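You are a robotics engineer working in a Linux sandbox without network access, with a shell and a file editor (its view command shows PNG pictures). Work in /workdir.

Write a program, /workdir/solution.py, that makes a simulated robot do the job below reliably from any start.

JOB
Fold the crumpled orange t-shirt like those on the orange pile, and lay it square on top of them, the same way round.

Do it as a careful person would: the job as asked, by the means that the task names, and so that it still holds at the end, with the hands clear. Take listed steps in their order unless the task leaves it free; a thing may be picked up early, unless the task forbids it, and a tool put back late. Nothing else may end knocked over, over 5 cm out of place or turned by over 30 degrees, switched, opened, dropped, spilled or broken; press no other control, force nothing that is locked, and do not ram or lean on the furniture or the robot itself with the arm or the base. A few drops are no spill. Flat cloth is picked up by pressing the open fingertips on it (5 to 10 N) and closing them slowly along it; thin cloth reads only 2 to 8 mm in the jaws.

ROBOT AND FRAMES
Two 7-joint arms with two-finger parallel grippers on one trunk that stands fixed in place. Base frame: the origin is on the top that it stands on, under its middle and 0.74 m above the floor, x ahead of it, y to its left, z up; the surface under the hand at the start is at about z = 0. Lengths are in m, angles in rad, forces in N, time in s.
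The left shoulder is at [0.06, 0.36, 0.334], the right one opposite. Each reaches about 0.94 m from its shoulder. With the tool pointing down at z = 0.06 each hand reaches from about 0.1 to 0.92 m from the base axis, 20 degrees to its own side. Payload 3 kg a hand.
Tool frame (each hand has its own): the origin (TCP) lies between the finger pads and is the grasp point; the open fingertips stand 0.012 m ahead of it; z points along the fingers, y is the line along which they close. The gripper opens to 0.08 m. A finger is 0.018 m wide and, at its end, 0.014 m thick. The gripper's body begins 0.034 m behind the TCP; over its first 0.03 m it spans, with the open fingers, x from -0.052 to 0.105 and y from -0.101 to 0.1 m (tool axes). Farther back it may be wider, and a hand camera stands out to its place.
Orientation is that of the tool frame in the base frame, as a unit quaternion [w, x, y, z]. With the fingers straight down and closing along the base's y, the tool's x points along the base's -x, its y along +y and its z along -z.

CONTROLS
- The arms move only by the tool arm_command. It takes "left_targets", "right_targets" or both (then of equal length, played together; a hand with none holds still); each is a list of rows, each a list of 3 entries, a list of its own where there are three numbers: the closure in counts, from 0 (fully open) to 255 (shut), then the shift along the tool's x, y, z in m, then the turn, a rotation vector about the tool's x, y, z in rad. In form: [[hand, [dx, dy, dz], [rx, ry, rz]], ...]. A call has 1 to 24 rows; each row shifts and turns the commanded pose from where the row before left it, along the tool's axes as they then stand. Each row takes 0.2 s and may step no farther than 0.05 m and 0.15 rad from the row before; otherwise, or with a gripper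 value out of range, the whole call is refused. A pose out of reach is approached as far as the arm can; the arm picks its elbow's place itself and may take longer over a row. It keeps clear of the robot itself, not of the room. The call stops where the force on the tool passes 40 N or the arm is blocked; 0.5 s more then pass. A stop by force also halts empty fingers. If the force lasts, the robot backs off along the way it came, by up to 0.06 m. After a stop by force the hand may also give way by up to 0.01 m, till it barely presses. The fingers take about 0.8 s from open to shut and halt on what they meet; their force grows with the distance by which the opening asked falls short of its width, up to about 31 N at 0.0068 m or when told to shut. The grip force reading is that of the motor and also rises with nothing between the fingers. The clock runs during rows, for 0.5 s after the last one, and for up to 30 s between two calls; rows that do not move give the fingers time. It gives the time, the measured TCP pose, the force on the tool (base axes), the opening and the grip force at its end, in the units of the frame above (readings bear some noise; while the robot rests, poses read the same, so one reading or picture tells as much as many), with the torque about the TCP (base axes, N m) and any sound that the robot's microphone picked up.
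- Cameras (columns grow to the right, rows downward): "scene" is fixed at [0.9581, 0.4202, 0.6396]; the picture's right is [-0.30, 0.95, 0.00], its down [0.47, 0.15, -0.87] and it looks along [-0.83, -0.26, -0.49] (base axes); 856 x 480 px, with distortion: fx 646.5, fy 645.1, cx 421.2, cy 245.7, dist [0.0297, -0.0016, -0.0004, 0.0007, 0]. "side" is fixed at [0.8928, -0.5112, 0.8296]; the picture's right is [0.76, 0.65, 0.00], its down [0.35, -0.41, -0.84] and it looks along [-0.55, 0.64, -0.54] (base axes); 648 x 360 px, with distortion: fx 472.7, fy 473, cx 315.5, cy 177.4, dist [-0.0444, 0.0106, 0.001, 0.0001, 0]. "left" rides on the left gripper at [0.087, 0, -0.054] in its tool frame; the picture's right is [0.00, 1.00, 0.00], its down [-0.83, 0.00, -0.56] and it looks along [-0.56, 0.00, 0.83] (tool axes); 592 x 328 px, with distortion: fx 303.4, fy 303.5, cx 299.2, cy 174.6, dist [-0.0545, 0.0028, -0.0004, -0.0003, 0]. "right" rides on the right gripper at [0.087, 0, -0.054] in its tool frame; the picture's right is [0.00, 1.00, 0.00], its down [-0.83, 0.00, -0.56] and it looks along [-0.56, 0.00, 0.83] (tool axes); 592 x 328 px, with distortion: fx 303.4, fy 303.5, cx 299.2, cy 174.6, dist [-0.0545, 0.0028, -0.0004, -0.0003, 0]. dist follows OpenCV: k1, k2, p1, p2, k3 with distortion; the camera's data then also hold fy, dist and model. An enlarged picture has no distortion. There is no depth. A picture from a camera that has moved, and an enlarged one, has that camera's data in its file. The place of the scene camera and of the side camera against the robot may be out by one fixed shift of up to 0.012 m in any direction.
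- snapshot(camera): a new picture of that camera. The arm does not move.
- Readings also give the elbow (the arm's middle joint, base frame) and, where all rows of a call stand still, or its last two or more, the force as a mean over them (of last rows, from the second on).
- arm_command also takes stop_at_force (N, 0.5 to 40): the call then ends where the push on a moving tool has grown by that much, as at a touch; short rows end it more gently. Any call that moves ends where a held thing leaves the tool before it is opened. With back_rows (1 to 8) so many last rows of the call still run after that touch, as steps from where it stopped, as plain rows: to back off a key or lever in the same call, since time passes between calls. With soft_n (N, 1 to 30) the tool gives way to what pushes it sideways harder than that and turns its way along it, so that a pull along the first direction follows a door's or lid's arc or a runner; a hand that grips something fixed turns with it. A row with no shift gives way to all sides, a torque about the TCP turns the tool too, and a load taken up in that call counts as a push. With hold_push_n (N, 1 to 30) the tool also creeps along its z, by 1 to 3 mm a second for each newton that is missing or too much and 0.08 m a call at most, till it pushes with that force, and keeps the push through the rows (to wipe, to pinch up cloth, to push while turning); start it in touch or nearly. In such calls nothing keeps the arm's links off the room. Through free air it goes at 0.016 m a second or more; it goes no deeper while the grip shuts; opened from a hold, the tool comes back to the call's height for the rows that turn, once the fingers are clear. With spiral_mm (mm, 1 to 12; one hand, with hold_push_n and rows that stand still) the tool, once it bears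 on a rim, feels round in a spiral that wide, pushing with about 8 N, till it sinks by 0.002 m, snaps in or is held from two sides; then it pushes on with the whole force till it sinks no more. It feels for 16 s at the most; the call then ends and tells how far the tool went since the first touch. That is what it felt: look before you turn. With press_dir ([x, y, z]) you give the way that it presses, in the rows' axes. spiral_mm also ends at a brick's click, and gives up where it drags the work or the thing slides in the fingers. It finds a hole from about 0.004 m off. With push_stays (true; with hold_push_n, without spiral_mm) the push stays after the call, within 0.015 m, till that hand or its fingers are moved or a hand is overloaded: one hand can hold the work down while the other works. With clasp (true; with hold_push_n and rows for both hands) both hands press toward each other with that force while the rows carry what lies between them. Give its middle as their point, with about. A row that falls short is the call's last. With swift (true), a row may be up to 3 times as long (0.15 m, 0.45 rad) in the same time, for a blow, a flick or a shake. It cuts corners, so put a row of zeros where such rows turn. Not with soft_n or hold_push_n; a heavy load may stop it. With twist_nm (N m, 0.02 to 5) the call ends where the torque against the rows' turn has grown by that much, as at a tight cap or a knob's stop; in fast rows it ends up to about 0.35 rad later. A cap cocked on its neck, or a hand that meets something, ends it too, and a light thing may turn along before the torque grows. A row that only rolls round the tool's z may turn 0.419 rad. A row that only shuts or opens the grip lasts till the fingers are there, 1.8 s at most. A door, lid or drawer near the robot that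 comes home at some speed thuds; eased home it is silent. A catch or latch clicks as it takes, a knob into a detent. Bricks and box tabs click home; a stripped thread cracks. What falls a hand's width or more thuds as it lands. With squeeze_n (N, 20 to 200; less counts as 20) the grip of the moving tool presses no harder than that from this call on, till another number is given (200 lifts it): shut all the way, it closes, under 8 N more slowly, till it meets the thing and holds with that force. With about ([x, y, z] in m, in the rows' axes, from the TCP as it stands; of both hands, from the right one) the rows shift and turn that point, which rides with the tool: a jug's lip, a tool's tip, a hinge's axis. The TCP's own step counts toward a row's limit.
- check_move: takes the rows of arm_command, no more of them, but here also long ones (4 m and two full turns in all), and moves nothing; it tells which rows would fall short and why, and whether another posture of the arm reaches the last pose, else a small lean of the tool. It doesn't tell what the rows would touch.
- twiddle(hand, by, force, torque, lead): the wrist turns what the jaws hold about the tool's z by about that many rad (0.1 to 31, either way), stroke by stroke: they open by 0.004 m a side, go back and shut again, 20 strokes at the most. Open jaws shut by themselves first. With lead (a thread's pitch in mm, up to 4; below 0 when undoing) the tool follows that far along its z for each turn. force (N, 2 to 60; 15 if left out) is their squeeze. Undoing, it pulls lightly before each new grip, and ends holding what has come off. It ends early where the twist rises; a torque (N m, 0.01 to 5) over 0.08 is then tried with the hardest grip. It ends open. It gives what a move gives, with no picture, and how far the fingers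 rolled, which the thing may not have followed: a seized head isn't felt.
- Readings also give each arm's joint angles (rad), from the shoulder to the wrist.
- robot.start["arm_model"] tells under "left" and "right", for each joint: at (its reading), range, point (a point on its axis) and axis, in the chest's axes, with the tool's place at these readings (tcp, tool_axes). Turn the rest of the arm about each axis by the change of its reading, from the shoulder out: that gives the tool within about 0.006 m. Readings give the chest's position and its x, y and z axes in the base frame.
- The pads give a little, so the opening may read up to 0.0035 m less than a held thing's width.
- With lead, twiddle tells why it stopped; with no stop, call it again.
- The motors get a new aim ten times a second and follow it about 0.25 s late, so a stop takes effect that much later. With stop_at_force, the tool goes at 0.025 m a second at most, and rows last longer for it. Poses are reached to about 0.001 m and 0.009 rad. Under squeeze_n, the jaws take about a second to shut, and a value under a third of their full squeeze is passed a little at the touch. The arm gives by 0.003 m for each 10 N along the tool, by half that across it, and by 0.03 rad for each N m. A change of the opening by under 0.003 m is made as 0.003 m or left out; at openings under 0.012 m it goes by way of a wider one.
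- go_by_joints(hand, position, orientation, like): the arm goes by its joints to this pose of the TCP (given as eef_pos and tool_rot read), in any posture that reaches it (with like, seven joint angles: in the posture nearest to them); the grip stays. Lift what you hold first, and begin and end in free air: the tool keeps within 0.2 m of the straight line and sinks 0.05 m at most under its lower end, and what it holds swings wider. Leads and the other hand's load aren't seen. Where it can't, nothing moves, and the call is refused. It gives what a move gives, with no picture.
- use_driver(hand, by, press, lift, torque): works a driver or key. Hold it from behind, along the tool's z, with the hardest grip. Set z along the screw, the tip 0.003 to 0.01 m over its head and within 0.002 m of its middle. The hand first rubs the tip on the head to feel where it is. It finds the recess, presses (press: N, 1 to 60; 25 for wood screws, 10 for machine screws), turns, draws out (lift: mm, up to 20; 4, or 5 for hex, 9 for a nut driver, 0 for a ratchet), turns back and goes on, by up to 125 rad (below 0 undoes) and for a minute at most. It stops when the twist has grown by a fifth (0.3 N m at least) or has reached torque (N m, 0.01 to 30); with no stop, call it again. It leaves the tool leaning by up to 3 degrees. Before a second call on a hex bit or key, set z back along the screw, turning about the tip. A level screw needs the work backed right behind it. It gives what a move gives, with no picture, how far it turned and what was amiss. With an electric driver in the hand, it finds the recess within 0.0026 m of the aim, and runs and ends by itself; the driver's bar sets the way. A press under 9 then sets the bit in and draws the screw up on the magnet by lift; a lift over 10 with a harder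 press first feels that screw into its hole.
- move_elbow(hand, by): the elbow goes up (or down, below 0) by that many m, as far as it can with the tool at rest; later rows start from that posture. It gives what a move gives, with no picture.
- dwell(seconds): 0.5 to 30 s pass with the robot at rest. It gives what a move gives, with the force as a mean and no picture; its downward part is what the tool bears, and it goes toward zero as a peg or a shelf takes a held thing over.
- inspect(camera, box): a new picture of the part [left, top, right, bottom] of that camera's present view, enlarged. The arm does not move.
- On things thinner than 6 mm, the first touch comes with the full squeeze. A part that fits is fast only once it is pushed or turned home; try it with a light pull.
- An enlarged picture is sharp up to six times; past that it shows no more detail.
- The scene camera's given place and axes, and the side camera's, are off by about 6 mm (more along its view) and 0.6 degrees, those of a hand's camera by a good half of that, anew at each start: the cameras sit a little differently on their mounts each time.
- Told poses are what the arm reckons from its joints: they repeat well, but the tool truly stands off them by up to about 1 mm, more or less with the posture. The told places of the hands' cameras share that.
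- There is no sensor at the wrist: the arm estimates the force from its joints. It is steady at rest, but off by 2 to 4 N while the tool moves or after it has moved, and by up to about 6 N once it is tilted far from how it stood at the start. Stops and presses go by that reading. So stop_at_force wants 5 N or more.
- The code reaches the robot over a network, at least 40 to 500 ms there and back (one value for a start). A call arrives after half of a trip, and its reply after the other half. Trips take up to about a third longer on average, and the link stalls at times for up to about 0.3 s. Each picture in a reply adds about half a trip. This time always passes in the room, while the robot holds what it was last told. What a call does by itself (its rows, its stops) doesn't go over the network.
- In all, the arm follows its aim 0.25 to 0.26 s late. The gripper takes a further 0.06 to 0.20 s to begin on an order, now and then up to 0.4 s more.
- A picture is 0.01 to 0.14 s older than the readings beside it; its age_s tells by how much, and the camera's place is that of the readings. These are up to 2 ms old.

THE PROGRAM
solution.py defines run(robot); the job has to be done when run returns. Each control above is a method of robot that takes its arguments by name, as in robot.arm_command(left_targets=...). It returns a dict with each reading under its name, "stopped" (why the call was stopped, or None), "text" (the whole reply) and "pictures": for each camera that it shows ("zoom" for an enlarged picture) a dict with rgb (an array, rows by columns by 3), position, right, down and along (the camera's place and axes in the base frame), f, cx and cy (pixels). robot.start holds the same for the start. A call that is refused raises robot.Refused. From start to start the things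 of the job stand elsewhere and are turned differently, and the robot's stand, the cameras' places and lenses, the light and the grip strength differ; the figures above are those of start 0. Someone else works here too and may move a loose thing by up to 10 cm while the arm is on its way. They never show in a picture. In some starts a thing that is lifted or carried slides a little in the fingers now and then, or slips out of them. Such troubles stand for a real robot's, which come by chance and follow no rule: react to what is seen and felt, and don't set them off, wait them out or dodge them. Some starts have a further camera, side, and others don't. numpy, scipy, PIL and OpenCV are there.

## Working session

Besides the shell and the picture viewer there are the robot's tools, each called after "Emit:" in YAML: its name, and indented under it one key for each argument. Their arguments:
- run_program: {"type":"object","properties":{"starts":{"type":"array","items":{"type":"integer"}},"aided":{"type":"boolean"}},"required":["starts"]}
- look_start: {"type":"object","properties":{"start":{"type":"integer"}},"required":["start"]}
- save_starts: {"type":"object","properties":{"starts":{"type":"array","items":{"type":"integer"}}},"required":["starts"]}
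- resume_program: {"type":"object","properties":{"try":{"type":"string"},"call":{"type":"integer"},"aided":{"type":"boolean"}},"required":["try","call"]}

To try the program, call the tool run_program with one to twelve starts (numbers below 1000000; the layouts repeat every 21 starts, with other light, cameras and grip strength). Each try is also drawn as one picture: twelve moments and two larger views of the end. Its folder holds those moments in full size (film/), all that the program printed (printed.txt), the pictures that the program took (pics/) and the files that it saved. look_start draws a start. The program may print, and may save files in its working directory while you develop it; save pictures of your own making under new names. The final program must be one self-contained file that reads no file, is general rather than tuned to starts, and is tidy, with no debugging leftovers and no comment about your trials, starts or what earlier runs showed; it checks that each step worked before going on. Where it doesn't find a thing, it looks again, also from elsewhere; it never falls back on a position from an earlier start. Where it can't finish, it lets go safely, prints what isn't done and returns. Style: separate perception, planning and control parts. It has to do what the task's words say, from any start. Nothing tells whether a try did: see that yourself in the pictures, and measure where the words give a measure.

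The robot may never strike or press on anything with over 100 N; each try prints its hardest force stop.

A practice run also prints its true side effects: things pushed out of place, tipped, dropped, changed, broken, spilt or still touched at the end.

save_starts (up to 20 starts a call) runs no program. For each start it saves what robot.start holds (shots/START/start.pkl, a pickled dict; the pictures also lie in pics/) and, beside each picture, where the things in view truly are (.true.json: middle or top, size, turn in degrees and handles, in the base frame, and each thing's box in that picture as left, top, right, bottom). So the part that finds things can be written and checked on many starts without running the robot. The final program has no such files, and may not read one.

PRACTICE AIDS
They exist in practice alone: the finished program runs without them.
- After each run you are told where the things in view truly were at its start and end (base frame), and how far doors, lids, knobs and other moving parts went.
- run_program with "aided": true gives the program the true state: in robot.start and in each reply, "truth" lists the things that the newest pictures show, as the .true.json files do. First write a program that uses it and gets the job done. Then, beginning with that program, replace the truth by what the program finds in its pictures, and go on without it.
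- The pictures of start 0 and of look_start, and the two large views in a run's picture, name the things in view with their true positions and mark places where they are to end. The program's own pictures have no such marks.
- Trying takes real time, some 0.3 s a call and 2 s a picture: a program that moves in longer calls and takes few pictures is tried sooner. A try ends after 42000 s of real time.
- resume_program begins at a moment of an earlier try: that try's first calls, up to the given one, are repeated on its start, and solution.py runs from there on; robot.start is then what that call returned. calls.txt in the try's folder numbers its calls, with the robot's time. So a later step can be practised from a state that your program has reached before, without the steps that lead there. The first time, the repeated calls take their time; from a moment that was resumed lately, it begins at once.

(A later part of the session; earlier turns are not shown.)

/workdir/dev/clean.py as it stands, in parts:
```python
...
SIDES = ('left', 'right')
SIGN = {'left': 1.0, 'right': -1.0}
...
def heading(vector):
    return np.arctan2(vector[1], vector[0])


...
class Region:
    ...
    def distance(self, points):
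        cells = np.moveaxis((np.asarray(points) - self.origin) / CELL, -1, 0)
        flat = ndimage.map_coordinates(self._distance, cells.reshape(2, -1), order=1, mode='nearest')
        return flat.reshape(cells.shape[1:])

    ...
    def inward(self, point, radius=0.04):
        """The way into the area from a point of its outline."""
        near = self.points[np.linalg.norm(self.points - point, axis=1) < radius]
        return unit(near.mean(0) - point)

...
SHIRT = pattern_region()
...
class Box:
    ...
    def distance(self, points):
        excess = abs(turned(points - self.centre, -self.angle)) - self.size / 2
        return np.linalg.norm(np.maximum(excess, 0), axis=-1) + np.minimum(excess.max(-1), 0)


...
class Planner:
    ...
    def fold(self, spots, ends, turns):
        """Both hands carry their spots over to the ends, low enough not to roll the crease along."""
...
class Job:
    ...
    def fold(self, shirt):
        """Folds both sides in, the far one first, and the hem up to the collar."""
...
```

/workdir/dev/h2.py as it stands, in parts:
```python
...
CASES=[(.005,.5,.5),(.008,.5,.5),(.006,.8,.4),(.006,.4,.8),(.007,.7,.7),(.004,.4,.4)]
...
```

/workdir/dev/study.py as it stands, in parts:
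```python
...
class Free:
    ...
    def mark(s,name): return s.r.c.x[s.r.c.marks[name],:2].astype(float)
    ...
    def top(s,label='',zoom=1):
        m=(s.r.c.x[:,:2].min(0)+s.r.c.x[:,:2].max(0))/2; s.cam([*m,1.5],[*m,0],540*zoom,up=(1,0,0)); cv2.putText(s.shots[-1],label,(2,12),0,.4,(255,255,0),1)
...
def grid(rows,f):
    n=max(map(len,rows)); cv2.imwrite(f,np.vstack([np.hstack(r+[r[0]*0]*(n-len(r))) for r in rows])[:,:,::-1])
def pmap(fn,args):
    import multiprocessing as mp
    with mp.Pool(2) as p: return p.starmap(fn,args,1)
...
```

View /tmp/a.png

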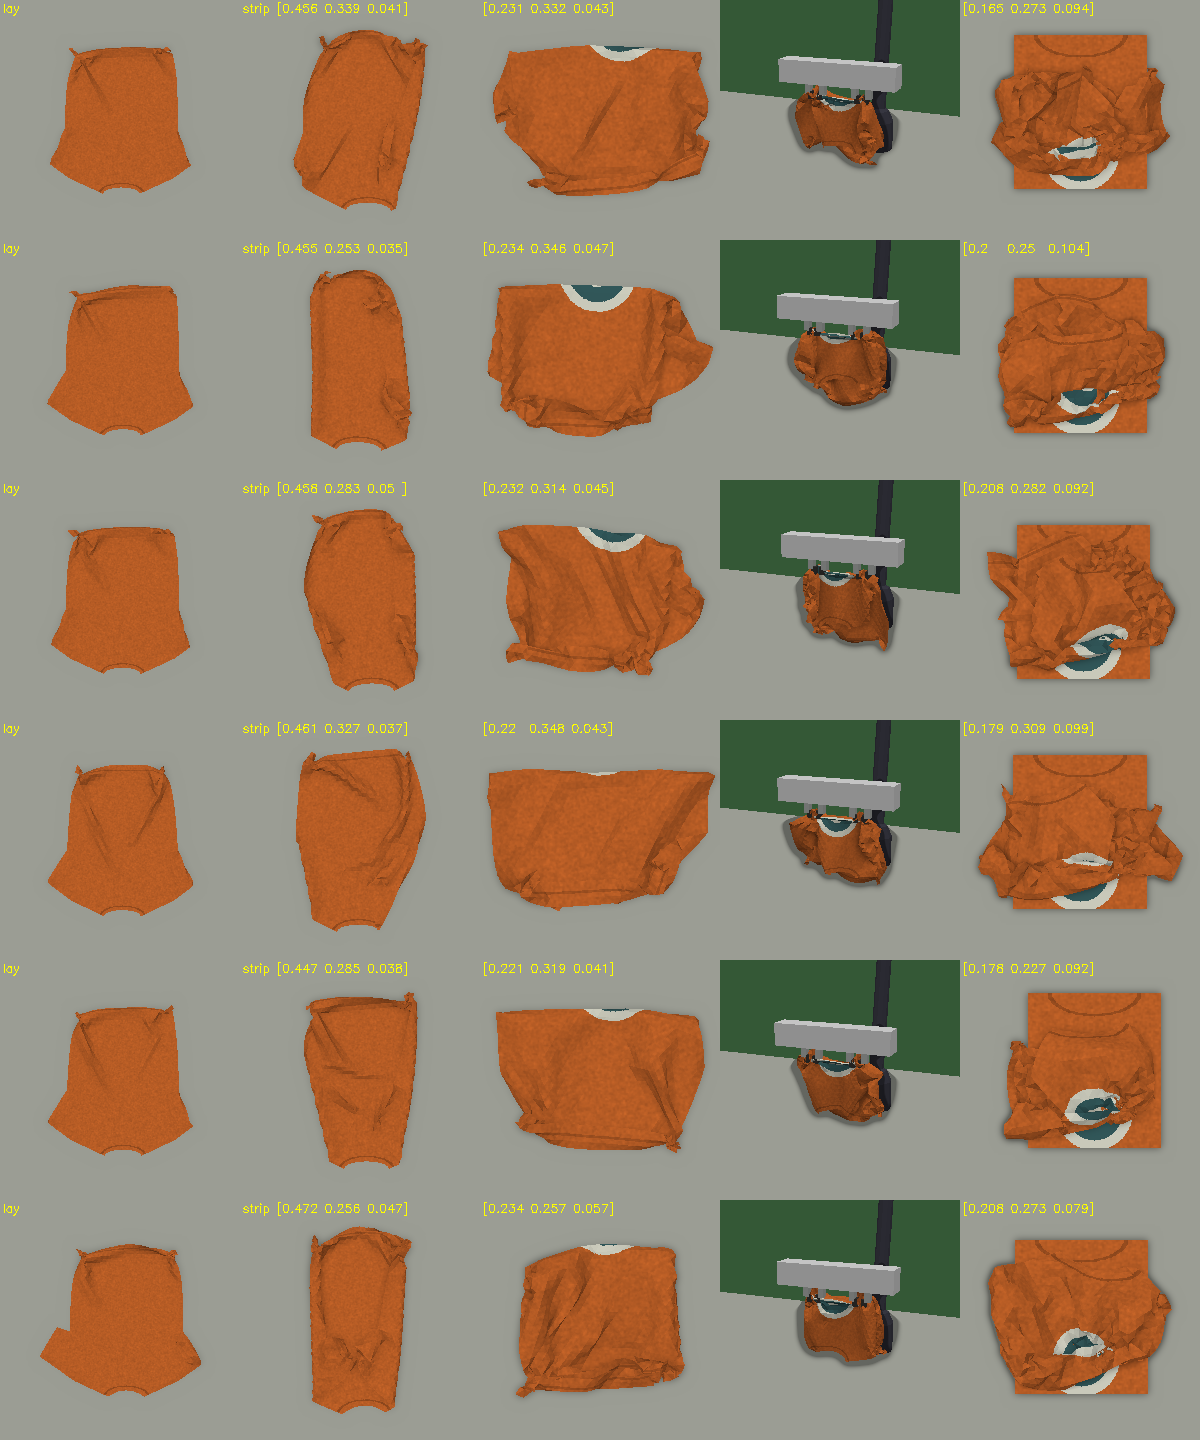

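```bash
cd /workdir; cat >> dev/h2.py <<'E'
def tint(F):
    t=F.r.tex; u,v=np.meshgrid(np.arange(-400,400)/1000,np.arange(0,600)/1000); d=SHIRT.distance(np.dstack([u,v]))
    t[0]*=np.float32([1.2,1.7,1.2]); t[:,d>-.005]*=.35; t[:,abs(abs(u)-.105)<.0015]=(40,40,200); t[:,abs(v-.2375)<.0015]=(40,40,200); return F
def side(F,sg,mid,w=(.108,.123),names=('hem','tip'),spread=0.,turn=1,**kw):
    g=max('+-',key=lambda g:sg*(F.mark('hem'+g)[1]-mid)); S={}; E={}
    for k,n,ww in zip(SIDES,names,w): p=F.mark(n+g); i=F.inward(p); S[k]=(p+.022*i,heading(i)); E[k]=np.array([S[k][0][0]+SIGN[k]*spread/2,2*(mid+sg*ww)-S[k][0][1]])
    fold(F,S,E,{'left':-sg*np.pi/2*turn,'right':0},**kw)
E
cat > /tmp/s7.py <<'E'
import sys; sys.path.insert(0,'/workdir/dev')
from h2 import *
def one(bendk,mu,mt,layers=1):
    F0=tint(Free(1,(.45,0,1.5708,False),bendk=bendk,mu=mu,mu_table=mt,layers=layers)); row=[]
    for kw in(dict(),dict(turn=-1),dict(spread=.02),dict(path=((.2,.3),(.6,.4),(1,0))),dict(path=((.2,.3),(.6,.4),(1,0)),spread=.02,turn=0)):
        F=copy.deepcopy(F0); side(F,1,0,**kw); side(F,-1,0,**kw); F.top('%s'%np.ptp(F.r.c.x[:,:3],axis=0).round(3),1.3); row+=F.shots
    return row
grid(pmap(one,CASES[:4]+[(.006,.5,.5,2)]),'/tmp/a.png')
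E
time python3 /tmp/s7.py
```

```text
real	1m26.407s
user	2m6.674s
sys	0m0.252s
```

View /tmp/a.png

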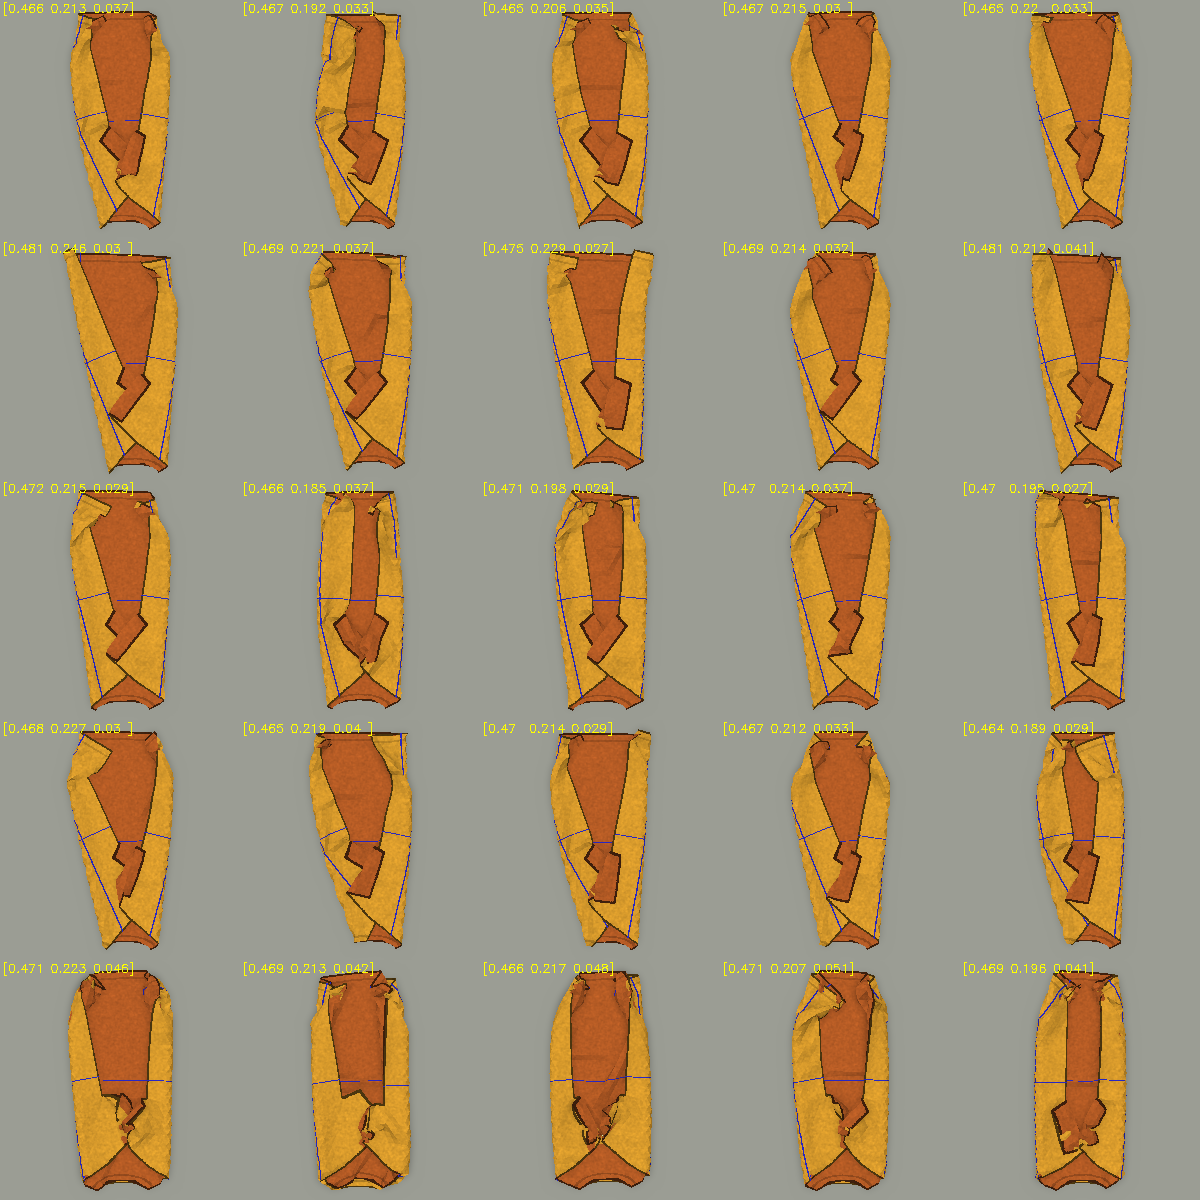

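```bash
cd /workdir; ls; wc -l src/*.py dev/*.py; cat src/a_head.py
```

```text
dev
local
pics
runs
shots
solution.py
src
start0
    78 src/a_head.py
   301 src/b_percept.py
   491 src/c_plan.py
   116 src/d_control.py
   214 src/e_job.py
  1200 dev/clean.py
   175 dev/cloth.py
  1243 dev/cur.py
    43 dev/debug.py
    16 dev/e1.py
    25 dev/e2.py
    90 dev/e3.py
    53 dev/e4.py
    28 dev/geo.py
    25 dev/h2.py
   169 dev/jit.py
    58 dev/kin.py
    13 dev/lay2.py
    55 dev/lib0.py
   223 dev/mock.py
    19 dev/runlocal.py
     8 dev/sheet.py
    77 dev/study.py
    12 dev/t.py
    15 dev/tops.py
    35 dev/tp.py
  4782 total
"""Fold a crumpled t-shirt like those on its pile and lay it on top of them.

The shirt is hung up until two far corners are in the hands, then laid down again and again
by a pair of its corners until it lies flat and face down. Its sides are folded in, its hem is
folded up to the collar, and the packet is turned over onto the pile.

Parts: perception (pictures to outlines), planning (outlines to routes of the hands),
control (routes to robot calls) and the job, which looks after every step.
"""
import itertools
from dataclasses import dataclass, field

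import cv2
import numpy as np
from scipy import ndimage
from scipy.spatial.transform import Rotation

SIDES = ('left', 'right')
SIGN = {'left': 1.0, 'right': -1.0}
AHEAD = np.array([1.0, 0.0])
LEFTWARD = np.array([0.0, 1.0])

# Half of the shirt's pattern: across from its middle and up from its hem, in m.
PATTERN = {'hem': (0.175, 0.0), 'armpit': (0.175, 0.275), 'cuff': (0.214, 0.263),
           'sleeve': (0.268, 0.353), 'shoulder': (0.160, 0.428), 'neck': (0.056, 0.475),
           'neckline': (0.025, 0.456)}
LENGTH = PATTERN['neck'][1]
PRINT_CENTRE = np.array([0.0, 0.297])
PRINT_RADIUS = 0.043
PRINT_AREA = 0.0046


def unit(vector):
    return vector / max(np.linalg.norm(vector), 1e-9)


def heading(vector):
    return np.arctan2(vector[1], vector[0])


def direction(angle):
    return np.stack([np.cos(angle), np.sin(angle)], -1)


def turned(points, angle):
    """Points of the plane, turned about the origin."""
    cos, sin = np.cos(angle), np.sin(angle)
    x, y = points[..., 0], points[..., 1]
    return np.stack([cos * x - sin * y, sin * x + cos * y], -1)


def wrapped(angle):
    return (angle + np.pi) % (2 * np.pi) - np.pi


def minimise(residuals, starts, probe, rounds):
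    """Damped least squares from many starts at once. Gives the results and their costs.

    residuals maps (..., n) to (..., m); probe holds a small step for each of the n unknowns.
    """
    best, count = np.array(starts, float), len(probe)
    offsets = np.vstack([np.zeros(count), np.diag(probe)])
    for _ in range(rounds):
        values = residuals(best[:, None] + offsets)
        slope = values[:, 1:] - values[:, :1]
        curvature, gradient = slope @ slope.swapaxes(1, 2), slope @ values[:, 0, :, None]
        ridge = curvature.trace(axis1=1, axis2=2)[:, None, None] / count * np.eye(count)
        steps = [-share * np.linalg.solve(curvature + damping * ridge + 1e-12 * np.eye(count),
                                          gradient)[..., 0] * probe
                 for damping, share in ((1e-5, 1.0), (1e-5, 0.4), (0.01, 1.0), (0.3, 1.0))]
        trials = best[:, None] + np.stack([np.zeros_like(best)] + steps, 1)
        costs = (residuals(trials) ** 2).sum(-1)
        best = trials[np.arange(len(best)), costs.argmin(1)]
        if (costs.min(1) > 0.98 * costs[:, 0]).all():
            break
    return best, costs.min(1)
```

```bash
cd /workdir; cat src/b_percept.py
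```

```text
# ======================================================================== perception

CELL = 0.002
TABLE_ORIGIN = np.array([0.07, -0.75])
TABLE_CELLS = np.moveaxis(np.indices((400, 790)), 0, -1) * CELL + TABLE_ORIGIN
CLOTH_HEIGHT = 0.005
PILE_HEIGHT = 0.04


def signed_distance(mask):
    """Distance of each cell from the mask's edge in m, below zero inside."""
    mask = mask.astype(np.uint8)
    inside, outside = (cv2.distanceTransform(m, cv2.DIST_L2, 5) for m in (mask, 1 - mask))
    return (np.minimum(outside, 1e3) - np.minimum(inside, 1e3) + mask - 0.5) * CELL


def pieces(mask, least):
    """The connected parts of a mask with at least so many square metres, largest first."""
    labels, _ = ndimage.label(mask)
    areas = np.bincount(labels.ravel())[1:] * CELL ** 2
    return [labels == 1 + index for index in np.argsort(-areas) if areas[index] >= least]


class Region:
    """A connected area of a level plane, given as a mask of cells."""

    def __init__(self, mask, origin=TABLE_ORIGIN):
        self.mask, self.origin = mask, origin
        self.points = np.argwhere(mask) * CELL + origin
        self.area = len(self.points) * CELL ** 2
        self.centre = self.points.mean(0)
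        contours = cv2.findContours(mask.astype(np.uint8), cv2.RETR_EXTERNAL, cv2.CHAIN_APPROX_NONE)[0]
        self.outline = max(contours, key=len)[:, 0, ::-1] * CELL + origin
        self._distance = signed_distance(mask)

    def distance(self, points):
        cells = np.moveaxis((np.asarray(points) - self.origin) / CELL, -1, 0)
        flat = ndimage.map_coordinates(self._distance, cells.reshape(2, -1), order=1, mode='nearest')
        return flat.reshape(cells.shape[1:])

    def samples(self, count):
        return self.outline[np.linspace(0, len(self.outline), count, endpoint=False).astype(int)]

    def inward(self, point, radius=0.04):
        """The way into the area from a point of its outline."""
        near = self.points[np.linalg.norm(self.points - point, axis=1) < radius]
        return unit(near.mean(0) - point)

    def farthest(self, way):
        """The point of the outline that lies farthest along a way."""
        reach = self.outline @ way
        end = self.outline[reach > reach.max() - 0.006]
        return end[np.linalg.norm(end - end.mean(0), axis=1).argmin()]

    def reach(self, point, way, band):
        """How far the area reaches from a point along a way, as a mean over a band so wide to either side."""
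        along, across = turned(self.points - point, -heading(way)).T
        lanes = [abs(across - lane) < CELL for lane in np.linspace(-band, band, 7)]
        return np.median([along[lane].max(initial=0.0) for lane in lanes])

    def corner_near(self, point, spread):
        """The corner of the outline that best matches an expected one, and its bluntness (0..1)."""
        size = round(0.025 / CELL)
        disc = cv2.getStructuringElement(cv2.MORPH_ELLIPSE, (2 * size + 1, 2 * size + 1))
        filled = cv2.filter2D(self.mask.astype(np.float32), -1, disc / disc.sum())
        blunt = 2 * filled[tuple(np.round((self.outline - self.origin) / CELL).astype(int).T)]
        best = np.argmin(blunt + 0.2 * (np.linalg.norm(self.outline - point, axis=1) / spread) ** 2)
        return self.outline[best], blunt[best]


def pattern_region():
    half = np.array(list(PATTERN.values()))
    origin = np.array([-0.6, -0.4])
    polygon = (np.vstack([half, half[::-1] * [-1, 1]]) - origin) / CELL
    mask = np.zeros((600, 640), np.uint8)
    cv2.fillPoly(mask, [np.round(polygon[:, ::-1]).astype(np.int32)], 1)
    return Region(mask > 0, origin)


SHIRT = pattern_region()


def project(picture, points):
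    """Pixels of points of the base frame; those behind or far beside the camera lie outside."""
    offset = points - picture['position']
    depth = np.maximum(offset @ picture['along'], 1e-6)
    plane = np.stack([offset @ picture['right'], offset @ picture['down']], -1) / depth[..., None]
    radius2 = (plane ** 2).sum(-1, keepdims=True)
    k1, k2 = picture['dist'][:2]
    pixels = picture['f'] * plane * (1 + k1 * radius2 + k2 * radius2 ** 2) + [picture['cx'], picture['cy']]
    return np.where(radius2 < 2.0, pixels, -1e3).astype(np.float32)


def classify(picture):
    """Three masks of a hand camera's picture: orange, the print's teal, and not hidden by fingers."""
    red, green, blue = np.moveaxis(cv2.GaussianBlur(picture['rgb'], (0, 0), 0.7) + 2.0, -1, 0)
    orange = (red > 1.45 * green) & (red > 1.9 * blue) & (green > 1.3 * blue) & (red > 35)
    teal = (blue > 1.3 * red) & (green > 1.25 * red) & (abs(green - blue) < 0.25 * green) & (green > 30)
    rows, columns = np.indices(orange.shape)
    fingers = ((rows - picture['cy'] > 0.30 * picture['f'])
               & (abs(columns - picture['cx']) > 0.26 * picture['f']))
    return np.dstack([orange, teal, ~fingers]).astype(np.float32)


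class View:
    """What the hand cameras see of the table, drawn onto level planes."""

    def __init__(self, pictures):
        self.cameras = [(picture, classify(picture)) for picture in pictures]

    def plane(self, height):
        """Masks of orange and of teal at a height. An edge lies midway between the cameras' edges."""
        points = np.dstack([TABLE_CELLS, np.full(TABLE_CELLS.shape[:2], height)])
        orange, teal = 0.0, 0.0
        for picture, masks in self.cameras:
            drawn = cv2.remap(masks, project(picture, points), None, cv2.INTER_LINEAR) > 0.5
            trust = np.clip(-signed_distance(drawn[..., 2]), 0, 0.03)
            orange += trust * np.clip(signed_distance(drawn[..., 0]), -0.015, 0.015)
            teal += trust * np.clip(signed_distance(drawn[..., 1]), -0.015, 0.015)
        return orange < 0, teal < 0

    def garments(self, height):
        """The orange things at a height, largest first, each with the teal points of its print."""
        orange, teal = self.plane(height)
        found = []
        for mask in pieces(ndimage.binary_opening(orange), least=0.006):
            hull = cv2.convexHull(np.argwhere(mask)[:, ::-1].astype(np.int32))
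            inside = cv2.fillConvexPoly(np.zeros(mask.shape, np.uint8), hull, 1) > 0
            printed = ndimage.binary_opening(teal & inside)
            mask = ndimage.binary_fill_holes(mask | inside & (signed_distance(printed) < 0.03))
            found.append((Region(mask), TABLE_CELLS[printed & (printed.sum() * CELL ** 2 > 0.0003)]))
        return found


@dataclass
class Box:
    """A rectangle of the plane: its middle, the heading of its length, its length and width."""
    centre: np.ndarray
    angle: float
    size: np.ndarray

    @classmethod
    def around(cls, points, angle, trim=0.0):
        """The rectangle at a heading round points; trim is the share that may stick out at each edge."""
        low, high = np.quantile(turned(points, -angle), [trim, 1 - trim], axis=0)
        return cls(turned((low + high) / 2, angle), angle, (high - low) / (1 - 2 * trim))

    def point(self, along, across):
        return self.centre + turned(np.array([along, across]), self.angle)

    def distance(self, points):
        excess = abs(turned(points - self.centre, -self.angle)) - self.size / 2
        return np.linalg.norm(np.maximum(excess, 0), axis=-1) + np.minimum(excess.max(-1), 0)


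def square_heading(points, near):
    """The heading, within 45 degrees of a given one, of the smallest rectangle round points."""
    angle = np.radians(cv2.minAreaRect(points.astype(np.float32))[2])
    return near + wrapped(4 * (angle - near)) / 4


def find_pile(view):
    """The pile's top, headed from the collar to the fold, and the middle of its print; or None."""
    footprint = np.any([region.mask for region, _ in view.garments(CLOTH_HEIGHT)], axis=0)
    for region, teal in view.garments(PILE_HEIGHT):
        points = TABLE_CELLS[region.mask & footprint]
        if len(teal) * CELL ** 2 < 0.001 or len(points) * CELL ** 2 < 0.03:
            continue
        box = Box.around(points, square_heading(points, heading(teal.mean(0) - points.mean(0))))
        if (abs(box.size - [LENGTH / 2, 0.22]) < 0.045).all() and region.area > 0.8 * box.size.prod():
            return box, teal.mean(0)
    return None


def find_shirt(view, pile):
    """The cloth that lies beside the pile and the teal points of its print; or None."""
    beside = pile.distance(TABLE_CELLS) > 0.03
    found = []
    for region, teal in view.garments(CLOTH_HEIGHT):
        if pile.distance(region.points).min() > 0:
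            found.append((region, teal))
        else:
            found += [(Region(mask), teal[pile.distance(teal) > 0.03])
                      for mask in pieces(region.mask & beside, least=0.004)]
    return max(found, key=lambda item: item[0].area, default=None)


def unpack(lie):
    """A lie is the pattern's pose (x, y, turn), the line along which a part is turned over (angle,
    offset), and how that part lies off its mirror image (loss into the crease, slip along it, twist).
    """
    x, y, turn, angle, offset, loss, slip, twist = np.moveaxis(lie[..., None], -2, 0)
    normal = direction(angle)
    pivot = SHIRT.centre + normal * (offset - normal @ SHIRT.centre)[..., None]
    return np.stack([x, y], -1), turn, angle, pivot, np.stack([loss, slip], -1), twist


def creased(lie, points):
    """Where points of the pattern lie on the table."""
    origin, turn, angle, pivot, shift, twist = unpack(lie)
    lower = turned(points - pivot, -angle)
    upper = np.minimum(turned(lower - shift, twist) * [-1, 1], [0, np.inf])
    return origin + turned(pivot + turned(np.where(lower[..., :1] > 0, upper, lower), angle), turn)


def layers(lie, points):
    """The points of the pattern's plane in both layers at points of the table, and how far past the crease."""
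    origin, turn, angle, pivot, shift, twist = unpack(lie)
    lower = turned(points - origin, -turn)
    local = turned(lower - pivot, -angle)
    return lower, pivot + turned(turned(local * [-1, 1], -twist) + shift, angle), local[..., 0]


def outline_errors(lie, region, count=110):
    """How far the seen outline is from the lie's, and how far the lie's sticks out of the seen one."""
    lower, upper, beyond = layers(lie, region.samples(count))
    seen = np.maximum(np.minimum(SHIRT.distance(lower), SHIRT.distance(upper)), beyond)
    return np.concatenate([seen, np.maximum(region.distance(creased(lie, SHIRT.samples(count))), 0)], -1)


def fit_lie(region, teal, creases):
    """The lie that best explains an outline and its print, from creases given as (angle, offset)."""
    def residuals(lie):
        errors = outline_errors(lie, region) / 0.006
        parts = [errors / (1 + errors ** 2) ** 0.25, (lie[..., 5:] - [0.03, 0, 0]) / [0.03, 0.02, 0.08],
                 np.minimum(lie[..., 5:6], 0) / 0.002]
        if len(teal):
            off = np.linalg.norm(creased(lie, PRINT_CENTRE[None]) - teal.mean(0), axis=-1)
            parts.append(np.maximum(off - leeway, 0) / 0.005)
        return np.concatenate(parts, -1)

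    leeway = 0.01 + PRINT_RADIUS * max(1 - len(teal) * CELL ** 2 / PRINT_AREA, 0)
    starts = np.array([(0, 0, turn, *crease, 0.04, 0, 0) for crease in creases
                       for turn in np.arange(24) * np.pi / 12])
    starts[:, :2] = region.samples(60).mean(0) - creased(starts, SHIRT.samples(60)).mean(1)
    starts = starts[np.argsort((residuals(starts) ** 2).sum(-1))[:64]]
    lies, costs = minimise(residuals, starts, np.array([1, 1, 4, 4, 1, 1, 1, 4]) * 1e-3, rounds=16)
    return lies[costs.argmin()]


@dataclass
class Corner:
    """A corner of the shirt: where it is, the way into the cloth, and the doubt (0 and up) that it can be taken."""
    point: np.ndarray
    inward: np.ndarray
    doubt: float


class Shirt:
    """The shirt as it lies: its pattern fitted to its outline, open or with one crease."""
    NO_CREASE = [(0.0, 1.0)]
    CREASES = [(angle, SHIRT.centre @ direction(angle) + offset)
               for angle in np.linspace(-np.pi / 2, np.pi / 2, 13) for offset in np.arange(-0.18, 0.2, 0.04)]

    def __init__(self, region, teal):
        self.region = region
        self.lie = fit_lie(region, teal, self.NO_CREASE)
        self.open = self._misfit() < 0.016
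        if not self.open:
            self.lie = fit_lie(region, teal, self.CREASES)
        self.misfit = self._misfit()
        self.left = self._left_sign(teal)

    def _misfit(self):
        return abs(outline_errors(self.lie, self.region)).mean()

    def point(self, across, up):
        return creased(self.lie, np.array([[across, up]]))[0]

    @property
    def up(self):
        return unit(self.point(0, 0.1) - self.point(0, 0))

    def unevenness(self):
        """How far the outline is off the pattern's along the hem and the neck, and half of that elsewhere."""
        samples = SHIRT.samples(200)
        weights = np.where(abs(samples[:, 0]) < 0.12, 1.0, 0.4)
        return (weights * abs(self.region.distance(creased(self.lie, samples)))).max()

    def _mixed(self, points):
        """Whether two distant parts of the pattern lie on each other at or next to these points."""
        lower, upper, _ = layers(self.lie, points)
        return ((np.maximum(SHIRT.distance(lower), SHIRT.distance(upper)) < 0.005)
                & (np.linalg.norm(lower - upper, axis=-1) > 0.11))

    def _left_sign(self, teal):
        """The sign of the pattern's across on the wearer's left; 0 where the print would be covered."""
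        ring = PRINT_CENTRE + PRINT_RADIUS * direction(np.arange(12) * np.pi / 6)
        shown = len(teal) > 0
        if not shown and self._mixed(creased(self.lie, ring)).mean() > 0.5:
            return 0
        turned_over = PRINT_CENTRE @ direction(self.lie[3]) > self.lie[4] + self.lie[5] / 2
        return 1 if shown != turned_over else -1

    def corner(self, name, sign):
        expected = self.point(*(np.array(PATTERN[name]) * [sign, 1]))
        point, blunt = self.region.corner_near(expected, spread=0.035)
        inward = self.region.inward(point)
        under_fingers = point + turned(inward * 0.025, np.array([-0.5, 0.0, 0.5]))
        doubt = (np.linalg.norm(point - expected) / 0.035) ** 2 + (max(blunt - 0.55, 0) / 0.15) ** 2
        return Corner(point, inward, doubt + 8 * self._mixed(np.vstack([expected, under_fingers])).sum())
```

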